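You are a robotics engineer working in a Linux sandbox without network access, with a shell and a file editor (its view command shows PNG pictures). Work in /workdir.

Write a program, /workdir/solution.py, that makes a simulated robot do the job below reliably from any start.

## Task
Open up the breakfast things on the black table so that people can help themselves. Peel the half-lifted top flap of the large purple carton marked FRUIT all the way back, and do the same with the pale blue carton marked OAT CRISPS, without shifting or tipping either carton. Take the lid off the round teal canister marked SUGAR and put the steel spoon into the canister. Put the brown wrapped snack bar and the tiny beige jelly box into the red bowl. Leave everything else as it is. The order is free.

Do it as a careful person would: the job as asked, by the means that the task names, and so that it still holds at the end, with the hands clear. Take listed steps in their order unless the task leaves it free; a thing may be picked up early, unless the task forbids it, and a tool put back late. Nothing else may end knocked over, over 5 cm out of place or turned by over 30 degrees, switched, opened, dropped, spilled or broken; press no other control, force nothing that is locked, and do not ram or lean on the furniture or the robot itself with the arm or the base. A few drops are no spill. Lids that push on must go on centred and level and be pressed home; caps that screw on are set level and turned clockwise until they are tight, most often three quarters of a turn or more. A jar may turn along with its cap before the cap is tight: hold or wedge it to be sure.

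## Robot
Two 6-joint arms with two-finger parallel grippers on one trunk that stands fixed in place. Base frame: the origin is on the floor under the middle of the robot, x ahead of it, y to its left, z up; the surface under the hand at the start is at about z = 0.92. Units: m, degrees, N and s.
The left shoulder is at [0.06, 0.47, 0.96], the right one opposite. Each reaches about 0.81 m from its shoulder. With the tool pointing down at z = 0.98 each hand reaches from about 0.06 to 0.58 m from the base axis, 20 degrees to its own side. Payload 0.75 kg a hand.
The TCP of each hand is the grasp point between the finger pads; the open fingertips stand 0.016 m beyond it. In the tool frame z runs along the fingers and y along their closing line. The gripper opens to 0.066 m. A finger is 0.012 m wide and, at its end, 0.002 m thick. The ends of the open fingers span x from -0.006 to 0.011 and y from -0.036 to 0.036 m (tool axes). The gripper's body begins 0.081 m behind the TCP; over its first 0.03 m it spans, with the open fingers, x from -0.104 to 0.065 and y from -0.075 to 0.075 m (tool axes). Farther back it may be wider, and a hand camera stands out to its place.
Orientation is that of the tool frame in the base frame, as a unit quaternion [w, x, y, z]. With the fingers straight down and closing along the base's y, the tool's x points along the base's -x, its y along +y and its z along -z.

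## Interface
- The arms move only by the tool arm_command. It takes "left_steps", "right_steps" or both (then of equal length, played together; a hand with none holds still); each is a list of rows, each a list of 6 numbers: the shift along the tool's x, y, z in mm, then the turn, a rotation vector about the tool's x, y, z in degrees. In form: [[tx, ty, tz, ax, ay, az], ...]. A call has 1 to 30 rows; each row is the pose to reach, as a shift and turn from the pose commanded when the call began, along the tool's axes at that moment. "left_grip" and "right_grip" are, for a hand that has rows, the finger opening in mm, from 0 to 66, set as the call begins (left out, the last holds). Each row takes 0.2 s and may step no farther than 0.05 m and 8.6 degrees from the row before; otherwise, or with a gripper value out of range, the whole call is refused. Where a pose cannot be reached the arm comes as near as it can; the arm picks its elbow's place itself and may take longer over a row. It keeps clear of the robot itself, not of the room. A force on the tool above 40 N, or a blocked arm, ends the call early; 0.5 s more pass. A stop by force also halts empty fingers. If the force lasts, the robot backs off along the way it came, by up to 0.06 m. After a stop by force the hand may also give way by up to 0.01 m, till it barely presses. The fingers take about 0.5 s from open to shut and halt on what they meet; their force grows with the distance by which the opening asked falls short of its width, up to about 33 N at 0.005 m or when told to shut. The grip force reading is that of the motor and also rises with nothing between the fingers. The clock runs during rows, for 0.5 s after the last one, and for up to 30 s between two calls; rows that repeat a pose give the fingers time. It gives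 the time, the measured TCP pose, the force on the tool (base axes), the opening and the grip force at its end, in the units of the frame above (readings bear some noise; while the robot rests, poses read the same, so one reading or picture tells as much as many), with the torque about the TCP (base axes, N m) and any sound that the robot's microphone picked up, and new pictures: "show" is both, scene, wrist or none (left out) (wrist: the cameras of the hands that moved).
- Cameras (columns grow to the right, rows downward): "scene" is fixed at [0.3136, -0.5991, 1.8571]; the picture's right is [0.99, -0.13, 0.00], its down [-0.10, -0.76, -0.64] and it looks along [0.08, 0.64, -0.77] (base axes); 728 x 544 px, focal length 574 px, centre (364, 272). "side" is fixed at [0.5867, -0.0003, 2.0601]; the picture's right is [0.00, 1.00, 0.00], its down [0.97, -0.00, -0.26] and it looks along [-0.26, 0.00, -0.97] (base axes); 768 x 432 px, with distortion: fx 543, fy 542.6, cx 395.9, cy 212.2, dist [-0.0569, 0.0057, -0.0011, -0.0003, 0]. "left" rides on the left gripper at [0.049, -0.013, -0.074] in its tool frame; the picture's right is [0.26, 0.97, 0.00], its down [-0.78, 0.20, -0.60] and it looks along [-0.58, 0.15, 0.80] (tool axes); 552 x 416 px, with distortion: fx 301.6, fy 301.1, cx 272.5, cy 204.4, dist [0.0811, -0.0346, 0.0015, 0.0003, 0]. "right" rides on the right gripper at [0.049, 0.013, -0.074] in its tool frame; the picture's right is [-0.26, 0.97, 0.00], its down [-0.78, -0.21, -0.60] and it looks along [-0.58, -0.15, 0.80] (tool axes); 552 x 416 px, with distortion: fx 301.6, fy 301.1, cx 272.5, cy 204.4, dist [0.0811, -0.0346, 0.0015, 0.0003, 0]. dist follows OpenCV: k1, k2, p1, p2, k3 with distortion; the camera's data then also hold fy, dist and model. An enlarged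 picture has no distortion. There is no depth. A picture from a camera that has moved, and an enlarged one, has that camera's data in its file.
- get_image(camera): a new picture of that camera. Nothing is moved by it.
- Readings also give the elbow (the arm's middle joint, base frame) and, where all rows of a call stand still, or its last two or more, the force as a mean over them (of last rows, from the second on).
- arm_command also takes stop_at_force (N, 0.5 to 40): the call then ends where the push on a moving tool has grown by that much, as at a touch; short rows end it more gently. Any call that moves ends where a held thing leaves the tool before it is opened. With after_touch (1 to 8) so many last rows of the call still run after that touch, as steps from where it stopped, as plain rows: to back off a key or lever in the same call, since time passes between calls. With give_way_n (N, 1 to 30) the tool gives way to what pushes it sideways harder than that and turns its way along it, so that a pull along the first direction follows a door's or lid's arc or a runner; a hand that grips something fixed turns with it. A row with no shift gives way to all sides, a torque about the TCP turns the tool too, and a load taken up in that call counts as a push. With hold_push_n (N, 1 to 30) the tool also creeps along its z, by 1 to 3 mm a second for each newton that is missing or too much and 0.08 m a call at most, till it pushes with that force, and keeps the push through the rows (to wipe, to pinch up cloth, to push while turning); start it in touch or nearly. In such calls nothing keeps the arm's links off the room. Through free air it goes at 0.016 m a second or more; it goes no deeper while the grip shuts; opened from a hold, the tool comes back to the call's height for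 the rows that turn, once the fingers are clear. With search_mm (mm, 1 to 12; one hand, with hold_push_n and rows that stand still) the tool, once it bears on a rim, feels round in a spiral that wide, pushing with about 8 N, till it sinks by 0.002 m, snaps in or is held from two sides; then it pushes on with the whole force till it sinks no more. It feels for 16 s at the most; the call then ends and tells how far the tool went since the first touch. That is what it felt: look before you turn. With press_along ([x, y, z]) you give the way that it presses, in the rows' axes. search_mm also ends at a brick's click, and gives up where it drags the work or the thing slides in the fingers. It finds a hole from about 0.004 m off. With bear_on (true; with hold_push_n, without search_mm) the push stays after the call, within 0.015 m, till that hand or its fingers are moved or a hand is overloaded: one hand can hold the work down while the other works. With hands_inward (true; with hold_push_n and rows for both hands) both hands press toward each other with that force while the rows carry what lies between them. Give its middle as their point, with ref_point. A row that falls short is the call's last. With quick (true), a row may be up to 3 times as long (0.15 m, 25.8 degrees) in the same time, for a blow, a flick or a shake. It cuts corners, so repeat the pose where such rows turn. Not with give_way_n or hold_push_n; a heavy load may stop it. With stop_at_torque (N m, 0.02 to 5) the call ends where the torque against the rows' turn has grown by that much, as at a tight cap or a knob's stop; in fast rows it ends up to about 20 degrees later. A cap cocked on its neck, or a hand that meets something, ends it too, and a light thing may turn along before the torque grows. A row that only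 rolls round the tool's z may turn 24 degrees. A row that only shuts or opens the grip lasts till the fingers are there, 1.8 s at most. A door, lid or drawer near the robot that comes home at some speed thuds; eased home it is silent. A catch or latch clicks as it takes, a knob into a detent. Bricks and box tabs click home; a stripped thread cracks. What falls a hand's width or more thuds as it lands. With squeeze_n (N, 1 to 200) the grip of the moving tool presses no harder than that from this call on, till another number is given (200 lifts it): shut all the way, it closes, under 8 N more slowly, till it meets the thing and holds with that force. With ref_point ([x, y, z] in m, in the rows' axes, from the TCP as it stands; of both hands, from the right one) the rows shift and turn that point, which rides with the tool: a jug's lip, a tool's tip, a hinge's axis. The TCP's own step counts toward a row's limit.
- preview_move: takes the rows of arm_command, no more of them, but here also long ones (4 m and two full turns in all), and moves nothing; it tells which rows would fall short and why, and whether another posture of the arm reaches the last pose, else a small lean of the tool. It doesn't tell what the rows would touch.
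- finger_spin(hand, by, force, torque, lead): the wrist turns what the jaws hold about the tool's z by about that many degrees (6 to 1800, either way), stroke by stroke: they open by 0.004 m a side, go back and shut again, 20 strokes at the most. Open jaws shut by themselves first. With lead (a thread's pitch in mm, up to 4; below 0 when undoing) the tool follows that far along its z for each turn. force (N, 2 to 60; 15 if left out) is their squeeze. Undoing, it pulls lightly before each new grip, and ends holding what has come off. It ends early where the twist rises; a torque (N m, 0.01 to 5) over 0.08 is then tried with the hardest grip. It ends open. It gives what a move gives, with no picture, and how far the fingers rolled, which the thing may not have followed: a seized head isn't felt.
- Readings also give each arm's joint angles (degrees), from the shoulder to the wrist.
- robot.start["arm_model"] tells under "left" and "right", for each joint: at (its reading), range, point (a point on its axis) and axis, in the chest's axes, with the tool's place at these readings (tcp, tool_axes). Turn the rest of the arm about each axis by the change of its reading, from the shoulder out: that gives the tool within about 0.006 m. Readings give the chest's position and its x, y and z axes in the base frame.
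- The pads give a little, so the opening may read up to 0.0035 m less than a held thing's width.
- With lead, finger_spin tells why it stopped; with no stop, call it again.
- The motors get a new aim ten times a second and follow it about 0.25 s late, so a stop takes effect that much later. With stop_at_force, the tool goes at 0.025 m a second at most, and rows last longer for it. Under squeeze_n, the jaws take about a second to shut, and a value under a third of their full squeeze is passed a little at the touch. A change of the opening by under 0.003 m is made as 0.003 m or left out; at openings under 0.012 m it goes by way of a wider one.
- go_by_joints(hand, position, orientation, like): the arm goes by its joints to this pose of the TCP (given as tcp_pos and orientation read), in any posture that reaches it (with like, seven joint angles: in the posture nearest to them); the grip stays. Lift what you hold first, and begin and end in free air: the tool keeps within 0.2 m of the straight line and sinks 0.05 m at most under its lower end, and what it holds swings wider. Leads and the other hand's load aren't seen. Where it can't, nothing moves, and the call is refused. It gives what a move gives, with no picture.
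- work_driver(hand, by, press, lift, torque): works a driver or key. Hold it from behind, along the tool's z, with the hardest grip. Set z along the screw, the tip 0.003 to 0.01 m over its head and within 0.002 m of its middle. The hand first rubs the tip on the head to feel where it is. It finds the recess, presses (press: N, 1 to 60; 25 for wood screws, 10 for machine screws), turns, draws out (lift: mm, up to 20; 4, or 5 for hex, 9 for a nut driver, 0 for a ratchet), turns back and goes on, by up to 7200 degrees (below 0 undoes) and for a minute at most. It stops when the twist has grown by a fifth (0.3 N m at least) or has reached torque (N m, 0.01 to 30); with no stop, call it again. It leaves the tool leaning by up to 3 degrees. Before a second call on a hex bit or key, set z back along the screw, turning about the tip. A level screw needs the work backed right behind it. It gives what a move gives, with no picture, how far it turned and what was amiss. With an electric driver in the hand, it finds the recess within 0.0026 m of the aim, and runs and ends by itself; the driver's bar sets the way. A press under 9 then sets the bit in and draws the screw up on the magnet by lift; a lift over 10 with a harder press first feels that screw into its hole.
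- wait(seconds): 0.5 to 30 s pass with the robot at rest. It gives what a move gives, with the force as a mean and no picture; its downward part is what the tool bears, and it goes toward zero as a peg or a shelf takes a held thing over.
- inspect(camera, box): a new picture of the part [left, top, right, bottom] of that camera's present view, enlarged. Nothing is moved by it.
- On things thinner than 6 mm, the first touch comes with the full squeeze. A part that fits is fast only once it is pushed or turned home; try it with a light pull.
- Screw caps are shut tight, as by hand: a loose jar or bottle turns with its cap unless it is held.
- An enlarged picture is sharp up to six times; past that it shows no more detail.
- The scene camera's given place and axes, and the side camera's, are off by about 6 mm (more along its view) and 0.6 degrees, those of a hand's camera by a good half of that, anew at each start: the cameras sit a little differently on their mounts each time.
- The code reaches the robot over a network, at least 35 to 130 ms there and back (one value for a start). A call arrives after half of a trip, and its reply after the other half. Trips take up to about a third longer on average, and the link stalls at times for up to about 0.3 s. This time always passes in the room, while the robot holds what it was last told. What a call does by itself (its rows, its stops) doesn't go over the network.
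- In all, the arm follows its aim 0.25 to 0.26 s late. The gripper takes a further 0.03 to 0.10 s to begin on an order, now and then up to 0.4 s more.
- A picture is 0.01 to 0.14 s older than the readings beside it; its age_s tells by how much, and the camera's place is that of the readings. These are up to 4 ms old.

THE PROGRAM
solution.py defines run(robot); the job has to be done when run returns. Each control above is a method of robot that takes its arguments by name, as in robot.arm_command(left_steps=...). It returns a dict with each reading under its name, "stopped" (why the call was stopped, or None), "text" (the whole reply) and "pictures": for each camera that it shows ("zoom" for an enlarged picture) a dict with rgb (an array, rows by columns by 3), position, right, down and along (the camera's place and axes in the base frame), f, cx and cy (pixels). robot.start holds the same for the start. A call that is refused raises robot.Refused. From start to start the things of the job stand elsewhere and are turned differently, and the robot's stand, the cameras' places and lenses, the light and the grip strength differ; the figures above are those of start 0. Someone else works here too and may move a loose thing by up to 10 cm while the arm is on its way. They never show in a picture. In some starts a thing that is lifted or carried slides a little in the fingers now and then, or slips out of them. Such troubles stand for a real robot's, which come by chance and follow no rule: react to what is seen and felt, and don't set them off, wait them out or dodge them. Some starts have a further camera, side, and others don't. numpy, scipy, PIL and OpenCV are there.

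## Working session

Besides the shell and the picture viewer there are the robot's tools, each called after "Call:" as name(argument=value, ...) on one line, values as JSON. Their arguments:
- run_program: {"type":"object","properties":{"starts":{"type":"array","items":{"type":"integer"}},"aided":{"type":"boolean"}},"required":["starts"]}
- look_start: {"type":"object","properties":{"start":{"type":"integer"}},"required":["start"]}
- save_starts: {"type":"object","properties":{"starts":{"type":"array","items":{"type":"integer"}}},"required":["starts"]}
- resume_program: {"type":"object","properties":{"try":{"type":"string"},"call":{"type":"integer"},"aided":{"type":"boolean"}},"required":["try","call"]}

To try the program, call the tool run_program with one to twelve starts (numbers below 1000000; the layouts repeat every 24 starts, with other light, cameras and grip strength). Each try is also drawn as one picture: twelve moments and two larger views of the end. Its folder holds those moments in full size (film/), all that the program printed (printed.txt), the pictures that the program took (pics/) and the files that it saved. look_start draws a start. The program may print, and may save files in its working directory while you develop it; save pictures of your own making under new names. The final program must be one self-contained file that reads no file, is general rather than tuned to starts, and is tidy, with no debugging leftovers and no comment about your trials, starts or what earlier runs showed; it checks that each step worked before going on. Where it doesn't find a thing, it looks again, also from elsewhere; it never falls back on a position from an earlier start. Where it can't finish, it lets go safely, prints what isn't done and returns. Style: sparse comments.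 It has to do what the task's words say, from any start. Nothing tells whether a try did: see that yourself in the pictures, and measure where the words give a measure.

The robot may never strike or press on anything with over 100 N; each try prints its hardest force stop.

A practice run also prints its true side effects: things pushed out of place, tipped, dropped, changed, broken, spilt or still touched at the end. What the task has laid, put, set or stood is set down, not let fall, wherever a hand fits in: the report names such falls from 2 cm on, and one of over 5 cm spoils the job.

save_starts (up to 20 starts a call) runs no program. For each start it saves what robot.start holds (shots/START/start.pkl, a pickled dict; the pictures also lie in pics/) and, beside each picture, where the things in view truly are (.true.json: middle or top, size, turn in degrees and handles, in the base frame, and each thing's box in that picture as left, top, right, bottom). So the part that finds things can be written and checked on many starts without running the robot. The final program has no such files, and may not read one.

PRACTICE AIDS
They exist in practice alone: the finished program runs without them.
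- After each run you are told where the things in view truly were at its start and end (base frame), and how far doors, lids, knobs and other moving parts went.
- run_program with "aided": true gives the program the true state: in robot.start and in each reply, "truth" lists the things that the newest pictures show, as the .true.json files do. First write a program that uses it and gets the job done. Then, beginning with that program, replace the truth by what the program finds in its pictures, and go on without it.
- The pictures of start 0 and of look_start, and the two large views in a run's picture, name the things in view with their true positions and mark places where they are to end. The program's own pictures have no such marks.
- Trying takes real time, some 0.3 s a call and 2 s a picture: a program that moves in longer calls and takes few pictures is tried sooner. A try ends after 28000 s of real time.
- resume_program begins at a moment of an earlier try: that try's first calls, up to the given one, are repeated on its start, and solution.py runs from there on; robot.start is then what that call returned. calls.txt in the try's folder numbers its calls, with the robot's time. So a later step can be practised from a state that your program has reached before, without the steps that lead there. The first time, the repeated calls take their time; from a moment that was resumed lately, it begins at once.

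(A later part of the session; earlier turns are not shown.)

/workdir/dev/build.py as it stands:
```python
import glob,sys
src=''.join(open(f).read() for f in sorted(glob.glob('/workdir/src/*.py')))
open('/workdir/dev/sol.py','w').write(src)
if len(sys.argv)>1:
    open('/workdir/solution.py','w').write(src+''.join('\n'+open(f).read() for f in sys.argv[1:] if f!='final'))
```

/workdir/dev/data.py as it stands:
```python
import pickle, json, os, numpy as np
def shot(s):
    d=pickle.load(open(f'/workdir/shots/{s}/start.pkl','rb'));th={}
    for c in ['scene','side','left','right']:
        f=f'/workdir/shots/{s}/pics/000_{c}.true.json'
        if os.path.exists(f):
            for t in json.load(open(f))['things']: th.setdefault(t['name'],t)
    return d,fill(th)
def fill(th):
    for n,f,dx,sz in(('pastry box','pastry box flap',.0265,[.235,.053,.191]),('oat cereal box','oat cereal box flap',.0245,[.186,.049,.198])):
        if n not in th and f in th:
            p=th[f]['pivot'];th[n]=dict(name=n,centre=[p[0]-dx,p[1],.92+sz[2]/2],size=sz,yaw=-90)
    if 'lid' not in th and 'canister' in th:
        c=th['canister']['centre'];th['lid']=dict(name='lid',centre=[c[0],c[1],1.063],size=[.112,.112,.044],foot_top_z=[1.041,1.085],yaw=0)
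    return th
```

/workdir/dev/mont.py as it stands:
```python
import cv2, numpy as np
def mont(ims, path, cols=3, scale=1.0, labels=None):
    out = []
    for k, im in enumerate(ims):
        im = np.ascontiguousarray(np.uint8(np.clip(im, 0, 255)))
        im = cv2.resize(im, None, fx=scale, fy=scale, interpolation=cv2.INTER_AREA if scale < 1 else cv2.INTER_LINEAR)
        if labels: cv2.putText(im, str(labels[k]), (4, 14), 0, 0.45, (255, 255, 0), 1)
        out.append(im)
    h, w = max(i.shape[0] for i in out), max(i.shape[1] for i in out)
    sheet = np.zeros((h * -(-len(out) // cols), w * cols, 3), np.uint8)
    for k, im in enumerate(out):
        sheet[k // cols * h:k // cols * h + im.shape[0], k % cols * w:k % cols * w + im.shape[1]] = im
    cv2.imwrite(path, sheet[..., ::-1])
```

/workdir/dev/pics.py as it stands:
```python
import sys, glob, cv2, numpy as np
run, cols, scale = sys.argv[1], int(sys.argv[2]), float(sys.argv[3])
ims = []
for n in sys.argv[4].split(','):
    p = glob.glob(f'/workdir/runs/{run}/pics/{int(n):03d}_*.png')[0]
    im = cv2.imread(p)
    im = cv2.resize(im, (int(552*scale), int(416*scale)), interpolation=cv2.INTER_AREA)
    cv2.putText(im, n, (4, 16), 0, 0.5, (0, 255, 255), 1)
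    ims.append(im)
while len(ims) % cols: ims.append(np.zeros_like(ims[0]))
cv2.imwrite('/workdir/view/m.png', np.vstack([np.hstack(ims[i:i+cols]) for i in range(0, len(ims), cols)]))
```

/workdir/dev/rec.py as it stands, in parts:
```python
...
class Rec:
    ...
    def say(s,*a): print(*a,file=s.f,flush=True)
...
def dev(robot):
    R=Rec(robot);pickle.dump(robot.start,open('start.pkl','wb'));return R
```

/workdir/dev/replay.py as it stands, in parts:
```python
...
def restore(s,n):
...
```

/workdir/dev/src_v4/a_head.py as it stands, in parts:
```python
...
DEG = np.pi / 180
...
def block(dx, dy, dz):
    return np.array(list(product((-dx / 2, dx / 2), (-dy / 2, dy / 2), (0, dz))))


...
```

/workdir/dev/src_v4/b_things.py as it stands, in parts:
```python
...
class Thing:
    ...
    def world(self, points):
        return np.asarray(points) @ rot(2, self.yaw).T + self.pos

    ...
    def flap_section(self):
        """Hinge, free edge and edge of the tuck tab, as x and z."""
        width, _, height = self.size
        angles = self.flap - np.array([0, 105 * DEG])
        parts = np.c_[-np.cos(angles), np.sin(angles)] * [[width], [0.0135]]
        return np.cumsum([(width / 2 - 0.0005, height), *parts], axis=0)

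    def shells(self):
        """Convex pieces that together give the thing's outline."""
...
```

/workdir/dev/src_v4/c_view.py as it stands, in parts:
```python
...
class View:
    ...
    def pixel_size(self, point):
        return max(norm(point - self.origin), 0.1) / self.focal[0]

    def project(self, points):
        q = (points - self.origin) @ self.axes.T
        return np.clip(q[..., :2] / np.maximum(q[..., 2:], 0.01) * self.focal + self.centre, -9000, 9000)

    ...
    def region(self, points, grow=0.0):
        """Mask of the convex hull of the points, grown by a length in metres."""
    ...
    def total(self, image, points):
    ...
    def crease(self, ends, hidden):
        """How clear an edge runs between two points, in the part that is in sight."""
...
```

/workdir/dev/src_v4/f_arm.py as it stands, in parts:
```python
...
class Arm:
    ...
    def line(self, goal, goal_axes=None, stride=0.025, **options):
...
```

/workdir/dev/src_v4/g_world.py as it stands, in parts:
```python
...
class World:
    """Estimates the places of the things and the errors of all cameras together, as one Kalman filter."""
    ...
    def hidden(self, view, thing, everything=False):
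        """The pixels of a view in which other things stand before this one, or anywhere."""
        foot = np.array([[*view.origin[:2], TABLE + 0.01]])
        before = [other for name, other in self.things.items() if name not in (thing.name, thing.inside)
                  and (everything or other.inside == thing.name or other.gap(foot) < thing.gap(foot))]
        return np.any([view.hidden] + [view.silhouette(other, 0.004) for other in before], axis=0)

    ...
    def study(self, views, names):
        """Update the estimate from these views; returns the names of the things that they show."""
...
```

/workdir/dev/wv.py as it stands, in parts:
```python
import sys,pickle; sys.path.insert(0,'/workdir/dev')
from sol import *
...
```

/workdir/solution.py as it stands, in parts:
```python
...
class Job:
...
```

View /workdir/runs/040_start155/film.png

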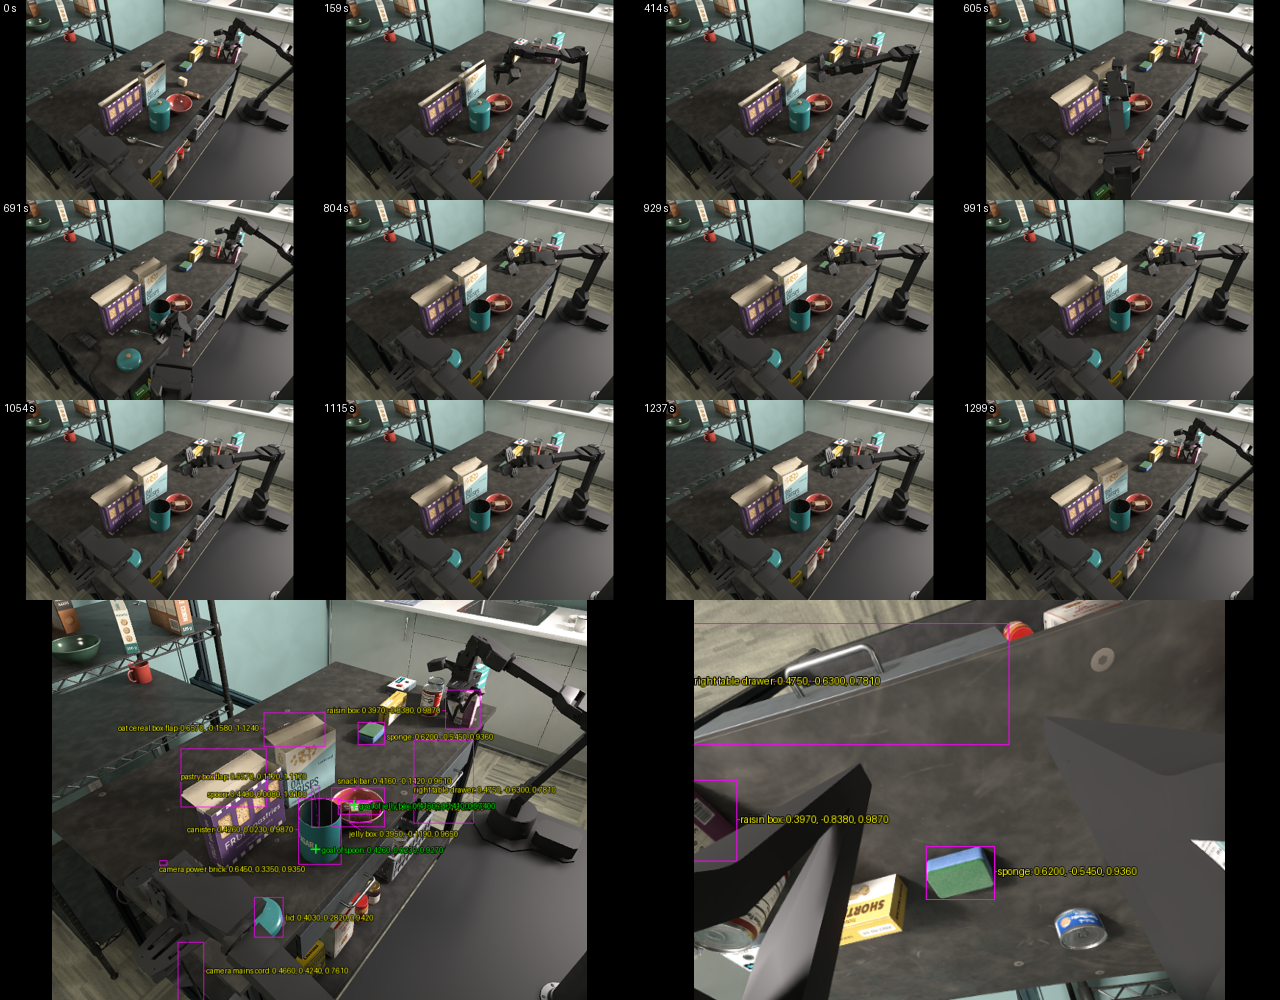

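```bash
cd /workdir && cat dev/rec.py dev/e9.py dev/replay.py; ls runs/040_start155/pics | grep png | tr '\n' ' ' | head -c 5000
```

```text
import pickle,time,copy as _cp
class Rec:
    """dev wrapper: logs calls, truth, and World state before each study"""
    def __init__(s,robot):
        s._r=robot;s.start=robot.start;s.Refused=robot.Refused;s.f=open('dev.txt','w');s.truth={};s.n=0;s.take(robot.start)
    def take(s,r):
        for t in r.get('truth') or []: s.truth[t['name']]=t
    def say(s,*a): print(*a,file=s.f,flush=True)
    def __getattr__(s,m):
        def call(**kw):
            r=getattr(s._r,m)(**kw);s.n+=1;s.take(r);s.last=r
            with open('calls.pkl','ab') as f: pickle.dump((m,kw,{k:v for k,v in r.items() if k not in('pictures',)}),f)
            if m=='get_image': s.pic=r['pictures'][kw['camera']];s.say('#%d pic %s'%(s.n,kw['camera']))
            elif m=='arm_command':
                h='left' if 'left_steps' in kw else 'right'
                s.say('#%d t%.0f %s rows%d end%s grip%s -> tcp%s F%s op%.4f gf%.0f %s %s'%(s.n,r['time_s'],h[0],len(kw[h+'_steps']),np.round(kw[h+'_steps'][-1],1).tolist(),kw.get(h+'_grip'),np.round(r[h+'_tcp_pos'],4).tolist(),np.round(r[h+'_force']).tolist(),r[h+'_opening'],r[h+'_grasp_force'],r['stopped'] or '',[l for l in r['text'].split('\n') if 'sound' in l or 'heard' in l] or ''))
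            return r
        return call
TN={'fruit':'pastry box flap','oat':'oat cereal box flap','canister':'canister','bowl':'bowl','bar':'snack bar','jelly':'jelly box','spoon':'spoon','lid':'lid'}
def _err(R,W,names):
    out=[]
    for n in names:
        t=W.things.get(n);T=R.truth.get(TN[n])
        if t is None or T is None: out.append(n+'?');continue
        if n in CARTONS:
            c=np.array(T['pivot'])-[t.size[0]/2,0,0];out.append('%s %d,%d/%.0f fl%.0f(%.0f) piv%s'%(n,*np.round((t.pos-c)[:2]*1000),t.yaw/DEG,t.flap/DEG,T['now'],T['pivot']))
        else: out.append('%s %d,%d/%.0f'%(n,*np.round((t.pos[:2]-T['centre'][:2])*1000),wrap(t.yaw/DEG-T['yaw'],360 if n=='spoon' else 180) if t.size else 0))
    return ' | '.join(out)
def _hook():
    snap0,study0,sb0=World.snap,World.study,Setback.__init__
    def snap(W,name):
        v=snap0(W,name);v.raw=(name,{**W.robot.pic},{h:(a.read,a.opening,a.load) for h,a in W.arms.items()});return v
    def study(W,views,names,*a,**k):
        R=W.robot
        state=dict(things={n:vars(t) for n,t in W.things.items()},cov=W.cov,pending=W.pending,aligned=W.aligned,err={n:c.error for n,c in W.cameras.items()},lens={n:c.error[12:] for n,c in W.arms.items()})
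        pickle.dump((state,[v.raw for v in views],list(names),R.truth),open('study_%03d.pkl'%R.n,'wb'))
        t0=time.process_time();f=study0(W,views,names,*a,**k)
        R.say('  study%d %s found %s :: %s cpu%.1f'%(R.n,list(names),f,_err(R,W,[n for n in COLOUR if n in names]),time.process_time()-t0));return f
    World.snap,World.study=snap,study
_hook()
def dev(robot):
    R=Rec(robot);pickle.dump(robot.start,open('start.pkl','wb'));return R
def run(robot):
    Job(dev(robot)).run()
from wv import *
import glob
class Fake:
    def get_image(s,camera): return dict(pictures={camera:s.pic})
def rdir(s): return sorted(glob.glob(f'/workdir/runs/*_start{s}'))[-1]
def studies(s): return sorted(int(f.split('_')[-1][:-4]) for f in glob.glob(rdir(s)+'/study_*.pkl'))
def restore(s,n):
    d=rdir(s);r=Fake();r.start=pickle.load(open(d+'/start.pkl','rb'));J=Job(r);W=J.world
    st,raws,names,truth=pickle.load(open(d+'/study_%03d.pkl'%n,'rb'))
    W.things.update({k:Thing(**{a:b for a,b in v.items() if a in Thing.__dataclass_fields__}) for k,v in st['things'].items()});W.aligned=st['aligned']
    keep=np.arange(len(W.cov)) if len(W.cov)==len(st['cov']) else np.r_[0:9,15:24,30:len(W.cov)]
    W.cov[np.ix_(keep,keep)],W.pending[keep]=st['cov'],st['pending']
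    for k,c in W.cameras.items(): c.error[:len(st['err'][k])]=st['err'][k]
    for k,a in W.arms.items(): a.error[12:]=st['lens'][k]
    views=[]
    for name,pic,arms in raws:
        r.pic=pic
        for h,(rd,op,ld) in arms.items(): W.arms[h].read,W.arms[h].opening,W.arms[h].load=rd,op,ld
        views.append(W.snap(name))
    return J,views,names,truth
if __name__=='__main__':
    ims=[];lab=[]
    for a in sys.argv[3:]:
        s,ns=a.split(':') if ':' in a else (a,None)
        for n in ([int(x) for x in ns.split(',')] if ns else studies(s)[1:]):
            J,views,names,truth=restore(s,n);f=J.world.study(views,names)
            for v in views: ims.append(show(v,[J.things[k] for k in names if k in J.things]));lab.append(f'{s}:{n} {f}')
    mont(ims,'view/m.png',int(sys.argv[1]),float(sys.argv[2]),lab)
000_left.png 000_right.png 000_scene.png 000_side.png 002_left.png 006_right.png 009_scene.png 010_side.png 012_left.png 015_left.png 017_left.png 021_right.png 024_right.png 026_right.png 027_scene.png 028_side.png 030_right.png 031_scene.png 032_side.png 038_right.png 039_scene.png 040_side.png 058_right.png 059_scene.png 060_side.png 066_right.png 067_scene.png 068_side.png 083_right.png 084_scene.png 085_side.png 086_scene.png 087_side.png 089_right.png 090_scene.png 091_side.png 098_right.png 099_scene.png 100_side.png 1037_right.png 1038_scene.png 1039_side.png 1040_scene.png 1041_side.png 1043_right.png 1044_scene.png 1045_side.png 1053_right.png 1054_scene.png 1055_side.png 1097_right.png 1098_scene.png 1099_side.png 1101_right.png 1102_scene.png 1103_side.png 1111_right.png 1112_scene.png 1113_side.png 1155_right.png 1156_scene.png 1157_side.png 1159_right.png 1160_scene.png 1161_side.png 1169_right.png 1170_scene.png 1171_side.png 119_right.png 1208_right.png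 1209_scene.png 120_scene.png 1210_side.png 121_side.png 126_right.png 127_scene.png 128_side.png 142_right.png 143_scene.png 144_side.png 145_scene.png 146_side.png 148_right.png 149_scene.png 150_side.png 159_right.png 160_scene.png 161_side.png 202_right.png 203_scene.png 204_side.png 206_right.png 207_scene.png 208_side.png 216_right.png 217_scene.png 218_side.png 262_right.png 263_scene.png 264_side.png 266_right.png 267_scene.png 268_side.png 276_right.png 277_scene.png 278_side.png 323_right.png 324_scene.png 325_side.png 327_right.png 328_scene.png 329_side.png 337_right.png 338_scene.png 339_side.png 384_right.png 385_scene.png 386_side.png 388_right.png 389_scene.png 390_side.png 398_right.png 399_scene.png 400_side.png 444_right.png 445_scene.png 446_side.png 448_right.png 449_scene.png 450_side.png 458_right.png 459_scene.png 460_side.png 503_right.png 504_scene.png 505_side.png 508_scene.png 509_side.png 512_left.png 513_scene.png 514_side.png 522_left.png 523_scene.png 524_side.png 566_left.png 567_scene.png 568_side.png 569_scene.png 570_side.png 572_left.png 573_scene.png 574_side.png 579_left.png 580_scene.png 581_side.png 613_left.png 614_scene.png 615_side.png 616_scene.png 617_side.png 620_left.png 621_scene.png 622_side.png 624_left.png 625_scene.png 626_side.png 631_left.png 632_scene.png 633_side.png 646_scene.png 647_side.png 651_left.png 652_scene.png 653_side.png 667_left.png 668_scene.png 669_side.png 682_left.png 683_scene.png 684_side.png 686_scene.png 687_side.png 690_right.png 691_scene.png 692_side.png 700_right.png 701_scene.png 702_side.png 745_right.png 746_scene.png 747_side.png 749_right.png 750_scene.png 751_side.png 759_right.png 760_scene.png 761_side.png 804_right.png 805_scene.png 806_side.png 808_right.png 809_scene.png 810_side.png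 818_right.png 819_scene.png 820_side.png 864_right.png 865_scene.png 866_side.png 868_right.png 869_scene.png 870_side.png 878_right.png 879_scene.png 880_side.png 923_right.png 924_scene.png 925_side.png 927_right.png 928_scene.png 929_side.png 937_right.png 938_scene.png 939_side.png 980_right.png 981_scene.png 982_side.png 984_right.png 985_scene.png 986_side.png 994_right.png 995_scene.png 996_side.png 
```

```bash
cd /workdir && python3 dev/pics.py 040_start155 3 0.8 148,159,202,203,204,206,262,503,1208
```

```text
(no output)
```

View /workdir/view/m.png

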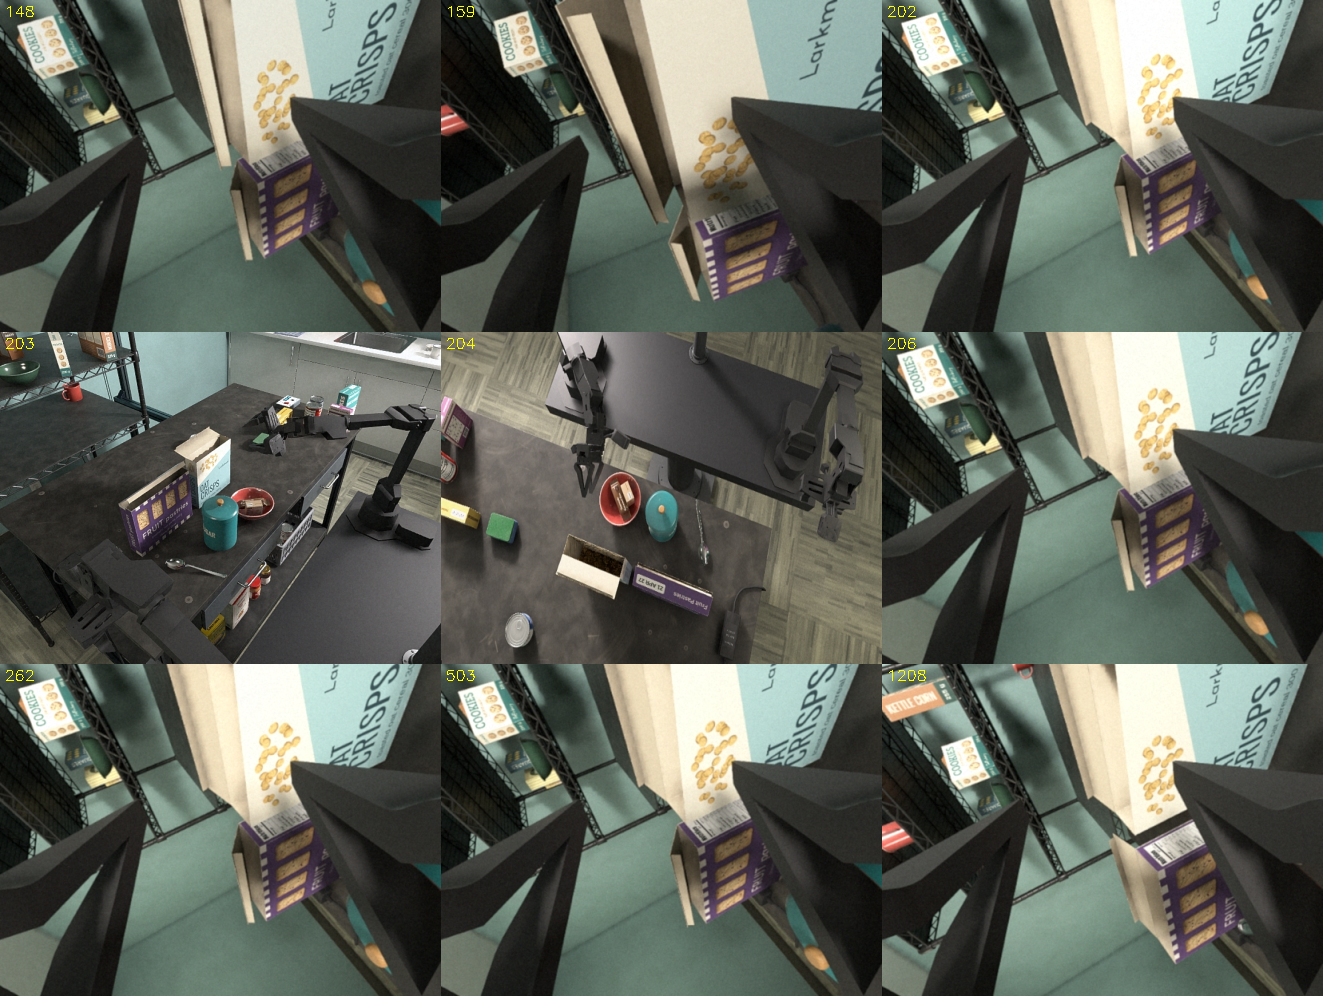

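```bash
cd /workdir && cat > dev/e18.py <<'E'
def run(robot):
    R=dev(robot);J=Job(R)
    class Enough(Exception): pass
    flap0=Job.open_flap;count=[0]
    def open_flap(s,name,style):
        count[0]+=1
        R.say('open_flap',name,style,'deeper',s.deeper,'slips',s.slips)
        if count[0]>5: raise Enough
        flap0(s,name,style)
    Job.open_flap=open_flap
    try: J.run()
    except Enough: print('enough')
E
python3 dev/build.py dev/rec.py dev/e18.py && tail -30 solution.py | head -20; python3 dev/pics.py 040_start152 3 0.8 $(ls runs/040_start152/pics | grep png | grep left | tail -14 | cut -d_ -f1 | head -9 | tr '\n' ',' | sed 's/,$//'); ls runs/040_start152/pics | grep png | tr '\n' ' '
```

```text
            c=np.array(T['pivot'])-[t.size[0]/2,0,0];out.append('%s %d,%d/%.0f fl%.0f(%.0f) piv%s'%(n,*np.round((t.pos-c)[:2]*1000),t.yaw/DEG,t.flap/DEG,T['now'],T['pivot']))
        else: out.append('%s %d,%d/%.0f'%(n,*np.round((t.pos[:2]-T['centre'][:2])*1000),wrap(t.yaw/DEG-T['yaw'],360 if n=='spoon' else 180) if t.size else 0))
    return ' | '.join(out)
def _hook():
    snap0,study0,sb0=World.snap,World.study,Setback.__init__
    def snap(W,name):
        v=snap0(W,name);v.raw=(name,{**W.robot.pic},{h:(a.read,a.opening,a.load) for h,a in W.arms.items()});return v
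    def study(W,views,names,*a,**k):
        R=W.robot
        state=dict(things={n:vars(t) for n,t in W.things.items()},cov=W.cov,pending=W.pending,aligned=W.aligned,err={n:c.error for n,c in W.cameras.items()},lens={n:c.error[12:] for n,c in W.arms.items()})
        pickle.dump((state,[v.raw for v in views],list(names),R.truth),open('study_%03d.pkl'%R.n,'wb'))
        t0=time.process_time();f=study0(W,views,names,*a,**k)
        R.say('  study%d %s found %s :: %s cpu%.1f'%(R.n,list(names),f,_err(R,W,[n for n in COLOUR if n in names]),time.process_time()-t0));return f
    World.snap,World.study=snap,study
_hook()
def dev(robot):
    R=Rec(robot);pickle.dump(robot.start,open('start.pkl','wb'));return R

def run(robot):
    R=dev(robot);J=Job(R)
000_left.png 000_right.png 000_scene.png 000_side.png 002_left.png 006_right.png 009_scene.png 010_side.png 012_left.png 015_left.png 017_left.png 021_right.png 024_right.png 026_right.png 027_scene.png 028_side.png 031_right.png 032_scene.png 033_side.png 039_right.png 040_scene.png 041_side.png 061_right.png 062_scene.png 063_side.png 069_right.png 070_scene.png 071_side.png 086_right.png 087_scene.png 088_side.png 089_scene.png 090_side.png 092_right.png 093_scene.png 094_side.png 098_right.png 099_scene.png 100_side.png 107_right.png 108_scene.png 109_side.png 129_right.png 130_scene.png 131_side.png 136_right.png 137_scene.png 138_side.png 152_right.png 153_scene.png 154_side.png 155_scene.png 156_side.png 158_right.png 159_scene.png 160_side.png 168_right.png 169_scene.png 170_side.png 209_right.png 210_scene.png 211_side.png 214_scene.png 215_side.png 218_left.png 219_scene.png 220_side.png 228_left.png 229_scene.png 230_side.png 272_left.png 273_scene.png 274_side.png 276_left.png 277_scene.png 278_side.png 286_left.png 287_scene.png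 288_side.png 289_scene.png 290_side.png 293_left.png 294_scene.png 295_side.png 300_left.png 301_scene.png 302_side.png 333_left.png 334_scene.png 335_side.png 336_scene.png 337_side.png 339_left.png 340_scene.png 341_side.png 343_left.png 344_scene.png 345_side.png 350_left.png 351_scene.png 352_side.png 364_scene.png 365_side.png 368_left.png 369_scene.png 370_side.png 384_left.png 385_scene.png 386_side.png 401_left.png 402_scene.png 403_side.png 404_scene.png 405_side.png 406_scene.png 407_side.png 
```

Call:
run_program(starts=[155,152], aided=true)

```text
start 155: the program ran to its end; ended at 466 s after 414 calls; force stops 0; side effects: pastry box flap was not taken as far as it goes; picture: runs/041_start155/film.png
truly, at the start (base frame, m): pastry box flap middle [0.602, 0.112, 1.13], turned to 39.6 degrees (shut 0.0, open 170.0); oat cereal box flap middle [0.602, -0.138, 1.135], turned to 39.8 degrees (shut 0.0, open 170.0); canister middle [0.427, 0.024, 0.987], turned 168.0 degrees; spoon middle [0.408, 0.167, 0.929], turned 24.0 degrees; snack bar middle [0.417, -0.289, 0.931], turned -169.0 degrees; bowl middle [0.416, -0.14, 0.946], turned -175.0 degrees; jelly box middle [0.525, -0.355, 0.945], turned -5.0 degrees; sponge middle [0.62, -0.545, 0.936]; raisin box middle [0.397, -0.838, 0.987], turned 0.0 degrees; camera power brick middle [0.645, 0.335, 0.935], turned -90.0 degrees; camera mains cord middle [0.466, 0.424, 0.761]; right table drawer middle [0.475, -0.63, 0.781], slid to 0.0 (shut 0.0, open 0.33)
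truly, at the end (base frame, m): pastry box flap middle [0.602, 0.112, 1.13], turned to 39.6 degrees (shut 0.0, open 170.0); oat cereal box flap middle [0.655, -0.143, 1.124], turned to 170.0 degrees (shut 0.0, open 170.0); canister middle [0.427, 0.024, 0.987], turned 168.0 degrees; spoon middle [0.408, 0.167, 0.929], turned 24.0 degrees; snack bar middle [0.413, -0.135, 0.961], turned -135.0 degrees; bowl middle [0.414, -0.138, 0.946], turned -176.0 degrees; jelly box middle [0.434, -0.159, 0.964], turned 45.0 degrees; oat cereal box middle [0.603, -0.14, 1.019], turned -93.0 degrees; lid middle [0.427, 0.024, 1.063], turned 168.0 degrees; pastry box middle [0.6, 0.112, 1.015], turned -90.0 degrees; camera mains cord middle [0.466, 0.424, 0.761]; camera power brick middle [0.645, 0.335, 0.935], turned -90.0 degrees; left table drawer middle [0.475, 0.0, 0.781], slid to 0.0 (shut 0.0, open 0.33)
truly, parts that move: pastry box flap turns from 0 (shut) to 170 (open) degrees: 39.6 at the start, 39.6 to 39.6 on the way, 39.6 at the end; oat cereal box flap turns from 0 (shut) to 170 (open) degrees: 39.8 at the start, 39.8 to 170 on the way, 170 at the end; right table drawer slides from 0 (shut) to 330 (open) mm: 0 at the start, 0 to 0 on the way, 0 at the end; left table drawer slides from 0 (shut) to 330 (open) mm: 0 at the start, 0 to 0 on the way, 0 at the end
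enough

start 152: the program ran to its end; ended at 439 s after 359 calls; force stops 0; side effects: none; picture: runs/041_start152/film.png
truly, at the start (base frame, m): pastry box flap middle [0.552, 0.064, 1.13], turned to 39.6 degrees (shut 0.0, open 170.0); oat cereal box flap middle [0.552, -0.186, 1.135], turned to 39.8 degrees (shut 0.0, open 170.0); canister middle [0.435, 0.001, 0.987], turned 7.0 degrees; spoon middle [0.353, 0.143, 0.929], turned -179.0 degrees; snack bar middle [0.38, -0.296, 0.931], turned 0.0 degrees; bowl middle [0.352, -0.185, 0.946], turned 7.0 degrees; jelly box middle [0.41, -0.389, 0.945], turned 82.0 degrees; raisin box middle [0.347, -0.688, 0.987], turned 0.0 degrees; can of soup middle [0.478, -0.69, 0.975], turned -70.0 degrees; sponge middle [0.57, -0.395, 0.936]; shortbread box middle [0.583, -0.575, 0.957], turned -87.0 degrees; camera power brick middle [0.595, 0.485, 0.935], turned -90.0 degrees; rice cake box middle [0.365, -0.816, 1.005], turned -96.0 degrees; right table drawer middle [0.425, -0.48, 0.781], slid to 0.0 (shut 0.0, open 0.33); oat cereal box middle [0.55, -0.186, 1.019], turned -90.0 degrees; camera mains cord middle [0.416, 0.574, 0.761]
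truly, at the end (base frame, m): pastry box flap middle [0.607, 0.064, 1.117], turned to 170.0 degrees (shut 0.0, open 170.0); oat cereal box flap middle [0.602, -0.186, 1.124], turned to 170.0 degrees (shut 0.0, open 170.0); canister middle [0.435, 0.002, 0.987], turned 5.0 degrees; spoon middle [0.452, -0.013, 1.009], turned 131.0 degrees; snack bar middle [0.351, -0.18, 0.961], turned -134.0 degrees; bowl middle [0.351, -0.182, 0.946], turned 7.0 degrees; jelly box middle [0.373, -0.204, 0.964], turned 46.0 degrees; raisin box middle [0.347, -0.688, 0.987], turned 0.0 degrees; lid middle [0.357, 0.263, 0.942], turned 26.0 degrees; can of soup middle [0.478, -0.69, 0.975], turned -70.0 degrees; sponge middle [0.57, -0.395, 0.936]; shortbread box middle [0.583, -0.575, 0.957], turned -87.0 degrees; camera power brick middle [0.595, 0.485, 0.935], turned -90.0 degrees; rice cake box middle [0.365, -0.816, 1.005], turned -96.0 degrees; right table drawer middle [0.425, -0.48, 0.781], slid to 0.0 (shut 0.0, open 0.33); oat cereal box middle [0.55, -0.186, 1.019], turned -90.0 degrees
truly, parts that move: pastry box flap turns from 0 (shut) to 170 (open) degrees: 39.6 at the start, 39.6 to 170 on the way, 170 at the end; oat cereal box flap turns from 0 (shut) to 170 (open) degrees: 39.8 at the start, 39.8 to 170 on the way, 170 at the end; right table drawer slides from 0 (shut) to 330 (open) mm: 0 at the start, 0 to 0 on the way, 0 at the end; left table drawer slides from 0 (shut) to 330 (open) mm: 0 at the start, 0 to 0 on the way, 0 at the end
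All done.
```

```bash
cd /workdir && python3 dev/build.py final && grep -E "study|open_flap" runs/041_start155/dev.txt | cut -c1-330; echo; grep -E "study|open_flap" runs/041_start152/dev.txt | grep -E "fruit'\]|oat'\]|open_flap" | cut -c1-250
```

```text
  study21 ['spoon', 'canister', 'bar', 'bowl', 'fruit', 'jelly', 'oat'] found ['bowl', 'canister', 'fruit', 'oat', 'bar', 'jelly', 'spoon'] :: bowl 2,1/0 | canister 2,-1/0 | fruit 1,-2/-0 fl39(40) piv[0.627, 0.112, 1.111] | oat 0,1/-0 fl39(40) piv[0.624, -0.138, 1.118] | bar 1,2/-0 | jelly 0,3/0 | spoon 3,-2/-1 cpu6.5
  study23 ['bowl', 'canister', 'fruit', 'oat', 'bar', 'jelly', 'spoon'] found ['bowl', 'canister', 'fruit', 'oat', 'bar', 'jelly', 'spoon'] :: bowl 1,0/0 | canister 2,-1/0 | fruit 1,-2/-0 fl39(40) piv[0.627, 0.112, 1.111] | oat 1,0/-0 fl39(40) piv[0.624, -0.138, 1.118] | bar 1,3/-0 | jelly 0,3/0 | spoon 3,-1/-1 cpu0.5
  study27 ['bar'] found ['bar'] :: bar 1,2/-0 cpu0.4
  study34 ['bar'] found ['bar'] :: bar 1,2/-0 cpu0.4
  study51 ['bowl'] found ['bowl'] :: bowl 1,0/0 cpu0.4
  study58 ['bowl'] found ['bowl'] :: bowl 1,0/0 cpu0.4
  study72 ['bar', 'bowl'] found ['bowl', 'bar'] :: bowl 1,0/0 | bar -1,-1/0 cpu0.5
  study74 ['bowl', 'canister', 'fruit', 'oat', 'jelly', 'spoon'] found ['bowl', 'canister', 'fruit', 'oat', 'jelly', 'spoon'] :: bowl 1,0/0 | canister 1,-1/0 | fruit 1,-2/-0 fl39(40) piv[0.627, 0.112, 1.111] | oat 0,0/-1 fl39(40) piv[0.624, -0.138, 1.118] | jelly -1,2/-0 | spoon 3,-2/-1 cpu0.5
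  study79 ['jelly'] found ['jelly'] :: jelly 1,2/-0 cpu0.4
  study87 ['jelly'] found ['jelly'] :: jelly 1,2/-0 cpu0.4
  study105 ['bowl'] found ['bowl'] :: bowl 1,0/0 cpu0.4
  study112 ['bowl'] found ['bowl'] :: bowl 1,0/0 cpu0.4
  study126 ['jelly', 'bowl'] found ['bowl', 'jelly'] :: bowl 1,0/0 | jelly 3,-1/0 cpu0.6
  study128 ['bowl', 'canister', 'fruit', 'oat', 'spoon'] found ['bowl', 'canister', 'fruit', 'oat', 'spoon'] :: bowl 1,0/0 | canister 2,-2/0 | fruit 1,-2/-0 fl39(40) piv[0.627, 0.112, 1.111] | oat 1,0/-1 fl39(40) piv[0.624, -0.138, 1.118] | spoon 3,-2/-1 cpu0.4
open_flap oat (np.float64(-0.055), np.float64(0.19278401444495008)) deeper {'fruit': 0.0, 'oat': 0.0} slips {'fruit': 0, 'oat': 0}
  study132 ['oat'] found ['oat'] :: oat 1,0/-0 fl40(40) piv[0.624, -0.138, 1.118] cpu0.4
  study142 ['oat'] found ['oat'] :: oat 1,0/-1 fl40(40) piv[0.624, -0.138, 1.118] cpu0.4
  study181 ['oat'] found ['oat'] :: oat -1,1/-0 fl157(170) piv[0.625, -0.138, 1.118] cpu0.5
open_flap oat (np.float64(-0.055), np.float64(0.19361673684914946)) deeper {'fruit': 0.0, 'oat': np.float64(0.0025)} slips {'fruit': 0, 'oat': np.int64(0)}
  study185 ['oat'] found ['oat'] :: oat -1,1/-0 fl157(170) piv[0.625, -0.138, 1.118] cpu0.4
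  study195 ['oat'] found ['oat'] :: oat -1,1/-0 fl156(170) piv[0.625, -0.138, 1.118] cpu0.4
  study241 ['oat'] found ['oat'] :: oat -1,1/-0 fl160(170) piv[0.624, -0.138, 1.118] cpu0.5
open_flap oat (np.float64(-0.055), np.float64(0.19366548689665056)) deeper {'fruit': 0.0, 'oat': np.float64(0.005)} slips {'fruit': 0, 'oat': np.int64(0)}
  study245 ['oat'] found ['oat'] :: oat -1,1/-0 fl160(170) piv[0.624, -0.138, 1.118] cpu0.4
  study255 ['oat'] found ['oat'] :: oat -1,1/-0 fl159(170) piv[0.624, -0.138, 1.118] cpu0.4
  study298 ['oat'] found ['oat'] :: oat -1,1/-1 fl159(170) piv[0.625, -0.139, 1.118] cpu0.5
open_flap oat (np.float64(-0.055), np.float64(0.19316129826714287)) deeper {'fruit': 0.0, 'oat': np.float64(0.0075)} slips {'fruit': 0, 'oat': np.int64(0)}
  study302 ['oat'] found ['oat'] :: oat -1,2/-1 fl158(170) piv[0.625, -0.139, 1.118] cpu0.4
  study312 ['oat'] found ['oat'] :: oat -1,2/-1 fl157(170) piv[0.625, -0.139, 1.118] cpu0.3
  study356 ['oat'] found ['oat'] :: oat -1,2/-2 fl160(170) piv[0.626, -0.14, 1.118] cpu0.5
open_flap oat (np.float64(-0.055), np.float64(0.19250251306163627)) deeper {'fruit': 0.0, 'oat': np.float64(0.01)} slips {'fruit': 0, 'oat': np.int64(0)}
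  study360 ['oat'] found ['oat'] :: oat -1,2/-2 fl159(170) piv[0.626, -0.14, 1.118] cpu0.4
  study370 ['oat'] found ['oat'] :: oat -1,2/-2 fl158(170) piv[0.626, -0.14, 1.118] cpu0.4
  study414 ['oat'] found ['oat'] :: oat -1,3/-3 fl159(170) piv[0.627, -0.142, 1.118] cpu0.5
open_flap oat (np.float64(-0.055), np.float64(0.19197899962183698)) deeper {'fruit': 0.0, 'oat': np.float64(0.0125)} slips {'fruit': 0, 'oat': np.int64(0)}

open_flap oat (np.float64(-0.02), np.float64(0.0)) deeper {'fruit': 0.0, 'oat': 0.0} slips {'fruit': 0, 'oat': 0}
  study133 ['oat'] found ['oat'] :: oat 3,1/-0 fl39(40) piv[0.574, -0.186, 1.118] cpu0.4
  study143 ['oat'] found ['oat'] :: oat 3,1/0 fl39(40) piv[0.574, -0.186, 1.118] cpu0.4
  study183 ['oat'] found ['oat'] :: oat 1,0/-0 fl169(170) piv[0.575, -0.186, 1.118] cpu0.5
open_flap fruit (np.float64(0.055), np.float64(-0.24109646272234891)) deeper {'fruit': 0.0, 'oat': np.float64(0.001)} slips {'fruit': 0, 'oat': np.int64(0)}
  study192 ['fruit'] found ['fruit'] :: fruit 2,-1/0 fl39(40) piv[0.577, 0.064, 1.111] cpu0.4
  study202 ['fruit'] found ['fruit'] :: fruit 2,-1/0 fl39(40) piv[0.577, 0.064, 1.111] cpu0.4
  study244 ['fruit'] found ['fruit'] :: fruit 0,-1/0 fl170(170) piv[0.577, 0.064, 1.111] cpu0.5
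```

```bash
cd /workdir && cat dev/wv.py | head -40; cat > dev/t_fl5.py <<'E'
import sys;sys.path.insert(0,'/workdir/dev')
from replay import *
s,n,name=sys.argv[1],int(sys.argv[2]),sys.argv[3]
J,views,names,truth=restore(s,n);W=J.world;W.pushed.add(name)
ff=World.find_flap
def find_flap(s,name,views):
    carton=s.things[name]
    masks, half = [s.hidden(view, carton) for view in views], carton.size[1] / 2 - 0.01
    cards = [np.where(view.masks['beige'] | view.masks['brown'], 0.1 + 0.9 * view.table, -1) * 10 * view.pixel_size(carton.pos) ** 1.5
             * ~(mask | view.region(carton.world(block(*carton.size)))) for view, mask in zip(views, masks)]
    for a in range(146,174,2):
        each=replace(carton,flap=a*DEG);edges = [each.world([(x, -half, z), (x, half, z)]) for x, z in each.flap_section()[1:]]
        rows=[[view.total(card, each.world(each.shells()[1]))]+[view.crease(edge, mask) for edge in edges] for view, card, mask in zip(views, cards, masks)]
        print(a,np.round(rows,2).tolist(),round(np.sum(rows),2))
    ff(s,name,views);print('found',s.things[name].flap/DEG)
World.find_flap=find_flap
W.study(views,names);print('after',W.things[name].flap/DEG)
ims=[]
for v in views:
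    c=W.things[name];K=4
    P=v.project(c.world(c.shells()[1]));lo=np.clip(P.min(0)-25,0,None).astype(int);hi=np.minimum(P.max(0)+25,v.shape[::-1]).astype(int)
    K=600/max(hi-lo)
    im=cv2.resize(np.uint8(np.clip(v.rgb,0,255))[lo[1]:hi[1],lo[0]:hi[0],::-1],None,fx=K,fy=K,interpolation=cv2.INTER_CUBIC)
    for t,col in((c,(0,0,255)),(replace(c,flap=170*DEG),(0,255,0))):
        p=(v.project(t.world(t.shells()[1]))-lo+.5)*K-.5
        for a,b in((0,1),(2,3),(4,5),(0,2),(2,4),(1,3),(3,5)): cv2.line(im,tuple(np.int32(p[a])),tuple(np.int32(p[b])),col,1,cv2.LINE_AA)
    o=np.zeros((610,610,3),np.uint8);o[:im.shape[0],:im.shape[1]]=im;ims.append(o)
cv2.imwrite('/workdir/view/m.png',np.hstack(ims))
E
OMP_NUM_THREADS=1 python3 dev/t_fl5.py 155 181 oat
```

```text
import sys,pickle; sys.path.insert(0,'/workdir/dev')
from sol import *
from data import *
from mont import mont
np.set_printoptions(precision=2,suppress=True,linewidth=160)
TN={'fruit':'pastry box','oat':'oat cereal box','canister':'canister','bowl':'bowl','bar':'snack bar','jelly':'jelly box','spoon':'spoon'}
def true_things(th):
    out={}
    for n,tn in TN.items():
        if tn not in th: continue
        T=th[tn];yaw=T['yaw']*DEG if n in('bar','jelly','spoon') else 0
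        out[n]=Thing(n,np.array([*T['centre'][:2],TABLE]),yaw,SIZES.get(n,()))
    return out
def log(s,run='007'):
    L=pickle.load(open(f'/workdir/runs/{run}_start{s}/log.pkl','rb'));th=shot(s%24)[1]
    return L[0][1],L[1:],true_things(th)
def rpose(r,h):
    w,*v=r[h+'_orientation'];return np.array(r[h+'_tcp_pos']),Rotation.from_quat([*v,w]).as_matrix()
def show(v,things):
    im=np.uint8(v.rgb).copy();im[v.hidden]=im[v.hidden]//2+np.uint8([0,0,60])
    for t in things:
        for p in t.shells()+t.details(t.local(v.origin)):
            if v.depth(t.world(p)).min()>.02: cv2.polylines(im,[v.hull(t.world(p))],True,(0,255,0),1,shift=4)
    return im
def errs(W,T):
    out=[]
    for n,t in W.things.items():
        if n in T:
            dy=wrap((t.yaw-T[n].yaw)/DEG,360 if n=='spoon' else 180) if n not in('bowl','canister') else 0
            out.append('%s %d,%d/%d'%(n[:3],*np.round((t.pos-T[n].pos)[:2]*1000),round(dy)))
    return ' | '.join(out)
146 [[-0.89, 0.48, 0.46], [1.2, 1.74, 1.53], [2.03, 1.86, 0.57]] 9.0
148 [[-0.8, 0.47, 0.45], [1.2, 1.97, 1.57], [2.01, 1.62, 1.1]] 9.58
150 [[-0.73, 1.22, 0.45], [1.23, 2.22, 1.62], [1.96, 1.62, 1.78]] 11.36
152 [[-0.64, 2.06, 0.45], [1.25, 2.43, 1.68], [1.91, 1.6, 2.32]] 13.07
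154 [[-0.55, 2.16, 0.44], [1.25, 2.56, 1.79], [1.86, 1.62, 2.46]] 13.59
156 [[-0.47, 2.12, 0.44], [1.29, 2.55, 1.91], [1.81, 1.62, 2.45]] 13.73
158 [[-0.37, 2.16, 0.47], [1.31, 2.57, 2.06], [1.77, 1.57, 2.44]] 13.97
160 [[-0.27, 1.6, 0.51], [1.31, 2.57, 2.22], [1.77, 1.43, 2.43]] 13.56
162 [[-0.19, 0.54, 0.5], [1.35, 2.57, 2.38], [1.73, 1.25, 2.44]] 12.56
164 [[-0.08, 0.54, 1.18], [1.36, 2.55, 2.49], [1.69, 1.06, 2.15]] 12.95
166 [[0.02, 0.54, 2.03], [1.39, 2.49, 2.55], [1.66, 0.88, 1.74]] 13.31
168 [[0.13, 0.75, 2.14], [1.42, 2.17, 2.54], [1.67, 0.73, 1.62]] 13.15
170 [[0.22, 0.78, 2.17], [1.45, 1.61, 2.57], [1.65, 0.62, 1.61]] 12.68
172 [[0.24, 0.78, 2.09], [1.46, 1.03, 2.57], [1.61, 0.54, 1.62]] 11.94
found 158.0
after 157.4595976435137
```

View /workdir/view/m.png

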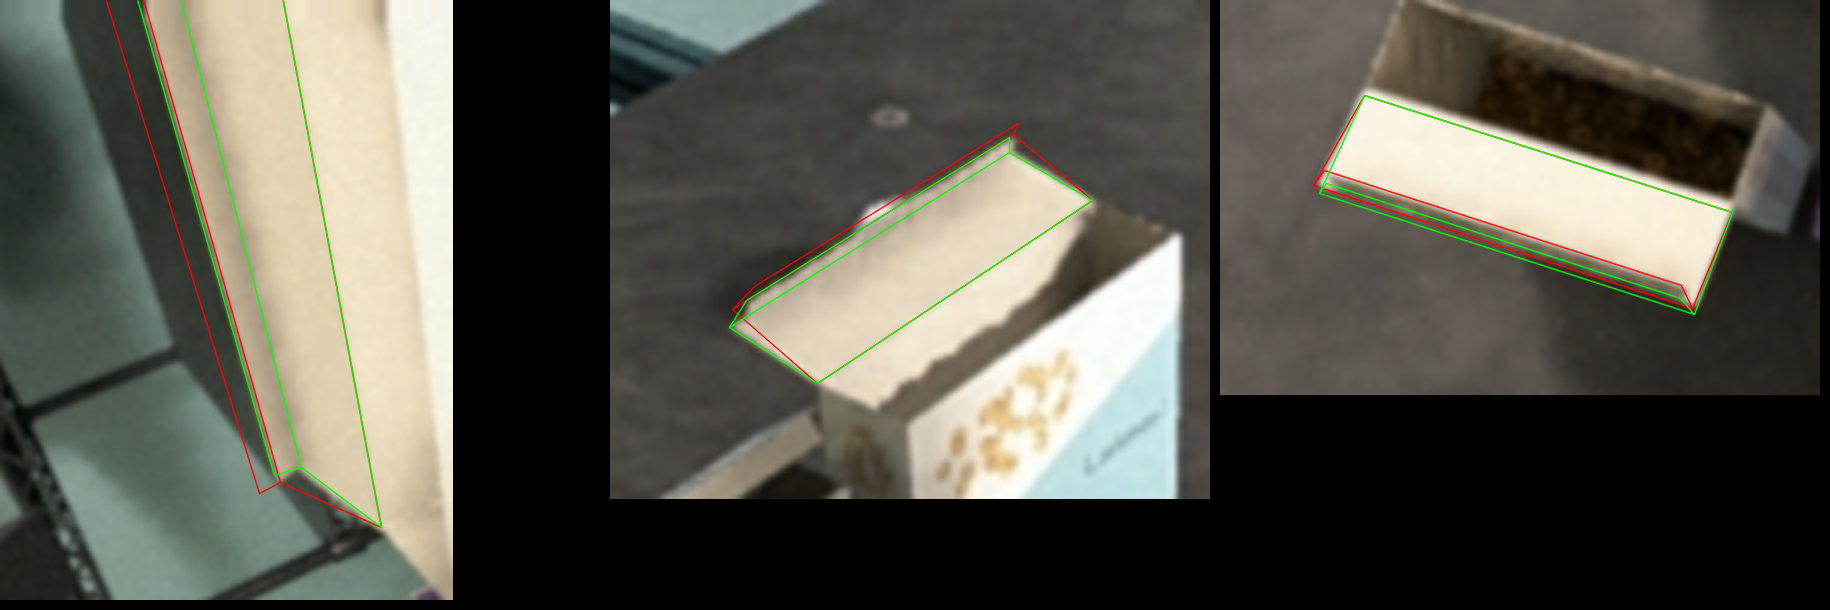

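```bash
cd /workdir && cat dev/t_flapest4.py; ls -d runs/*/ | while read d; do n=$(ls $d | grep -c '^study_'); [ $n -gt 0 ] && echo -n "$(basename $d):$n "; done; df -h /workdir | tail -1; du -sh runs
```

```text
import pickle,numpy as np,itertools
R=pickle.load(open('/tmp/flapest.pkl','rb'));A=np.arange(30,173);print(len(R),sorted(int(r[1]) for r in R if 42<r[1]<165))
def ev(we,ww,off,p,noside=False):
    err=[]
    for nm,t,cams,E,C in R:
        k=[i for i,c in enumerate(cams) if not(noside and c=='side')];w=np.array([ww if cams[i] in('left','right') else 1 for i in k])[:,None]
        e=(E[k]**p).sum(2) if p else np.sqrt(E[k].prod(2))*2
        s=we*e.sum(0)+(w*(C[k]@[1,off,-1])).sum(0);err.append(A[s.argmax()]-t)
    return np.array(err)
res=[]
for P in itertools.product((0,.5,1,2,4,8),(.5,1,2),(0,.1,.5,1),(0,1)):
    e=np.r_[ev(*P),ev(*P,True)];res.append((np.minimum(abs(e),25).mean()+20*(abs(e)>7).mean(),P,(abs(e)>7).sum(),(abs(e)>18).sum()))
for r in sorted(res)[:6]+[r for r in sorted(res) if r[1][0]==0][:1]: print(r)
P=sorted(res)[0][1]
for ns in(0,1): print([(r[0],int(r[1]),int(e)) for r,e in zip(R,ev(*P,ns)) if abs(e)>7])
009_start48:2 009_start69:2 010_start48:5 010_start69:5 011_start48:3 014_start0:16 014_start2:20 015_start2:3 016_start0:40 016_start1:45 016_start10:39 016_start3:31 016_start4:35 016_start5:34 017_start10:32 017_start3:35 017_start5:44 017_start6:36 020_start2:44 020_start20:39 020_start22:39 020_start7:41 020_start8:44 021_start11:33 021_start12:33 021_start13:33 021_start15:60 021_start16:33 021_start21:36 022_start17:33 022_start18:35 022_start19:35 022_start23:33 022_start24:48 022_start25:38 022_start27:33 022_start44:33 023_start49:33 023_start50:48 023_start52:34 023_start53:33 023_start54:33 023_start55:33 023_start57:33 023_start62:34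 024_start72:64 024_start75:69 024_start80:52 024_start82:43 025_start72:8 025_start75:8 025_start82:8 025_start85:8 026_start72:6 027_start72:8 029_start108:70 029_start110:93 030_start10:18 030_start108:23 031_start10:24 031_start108:13 031_start110:16 031_start3:13 032_start10:12 032_start108:15 032_start110:21 032_start14:12 032_start24:13 032_start3:22 033_start10:29 033_start110:16 033_start14:20 033_start19:16 034_start10:16 034_start108:13 034_start13:14 034_start14:13 034_start21:14 034_start8:13 036_start116:33 036_start120:30 036_start121:91 041_start152:33 041_start155:29 /dev/vda        252G   17G   65G  21% /
15G	runs
```

```bash
cd /workdir && python3 dev/pics.py 040_start152 3 0.8 228,272,273,274,276,286,287,288,209; cat dev/t_flapest3.py
```

```text
import sys;sys.path.insert(0,'/workdir/dev')
from replay import *
import replay,re,os
from multiprocessing import Pool
A=np.arange(30,173)*DEG
def one(d):
    replay.rdir=lambda s:d;out=[];last={}
    for l in open(d+'/dev.txt'):
        m=re.match(r"  study(\d+) \['(oat|fruit)'\]",l)
        if not m: continue
        n,k=int(m[1]),m[2]
        if n-last.get(k,-999)>25:
            J,views,names,truth=restore(0,n);W=J.world
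            for v in views: W.prepare(v)
            c=W.things[k];half=c.size[1]/2-.01;E=[];C=[]
            for v in views:
                h=W.hidden(v,c);mask=np.float32(h);free=~(h|v.region(c.world(block(*c.size))));card=v.masks['beige']|v.masks['brown'];e=[];a_=[]
                maps=[np.float32(free&m_) for m_ in(card&v.table,card&~v.table,~card)]
                for a in A:
                    t=replace(c,flap=a);e.append([v.crease(t.world([(x,-half,z),(x,half,z)]),mask) for x,z in t.flap_section()[1:]])
                    a_.append([v.total(m_,t.world(t.shells()[1]))*v.pixel_size(c.pos)**2/(c.size[0]*c.size[1]) for m_ in maps])
                E.append(e);C.append(a_)
            out.append(('%s:%d'%(d[5:].replace('_start','/'),n),truth[TN[k]+' flap']['now'],[v.camera.name for v in views],np.array(E),np.array(C)))
        last[k]=n
    return out
if __name__=='__main__':
    pickle.dump(sum(Pool(2).map(one,sorted(glob.glob('runs/02*')+glob.glob('runs/01[67]*'))),[]),open('/tmp/flapest.pkl','wb'))
```

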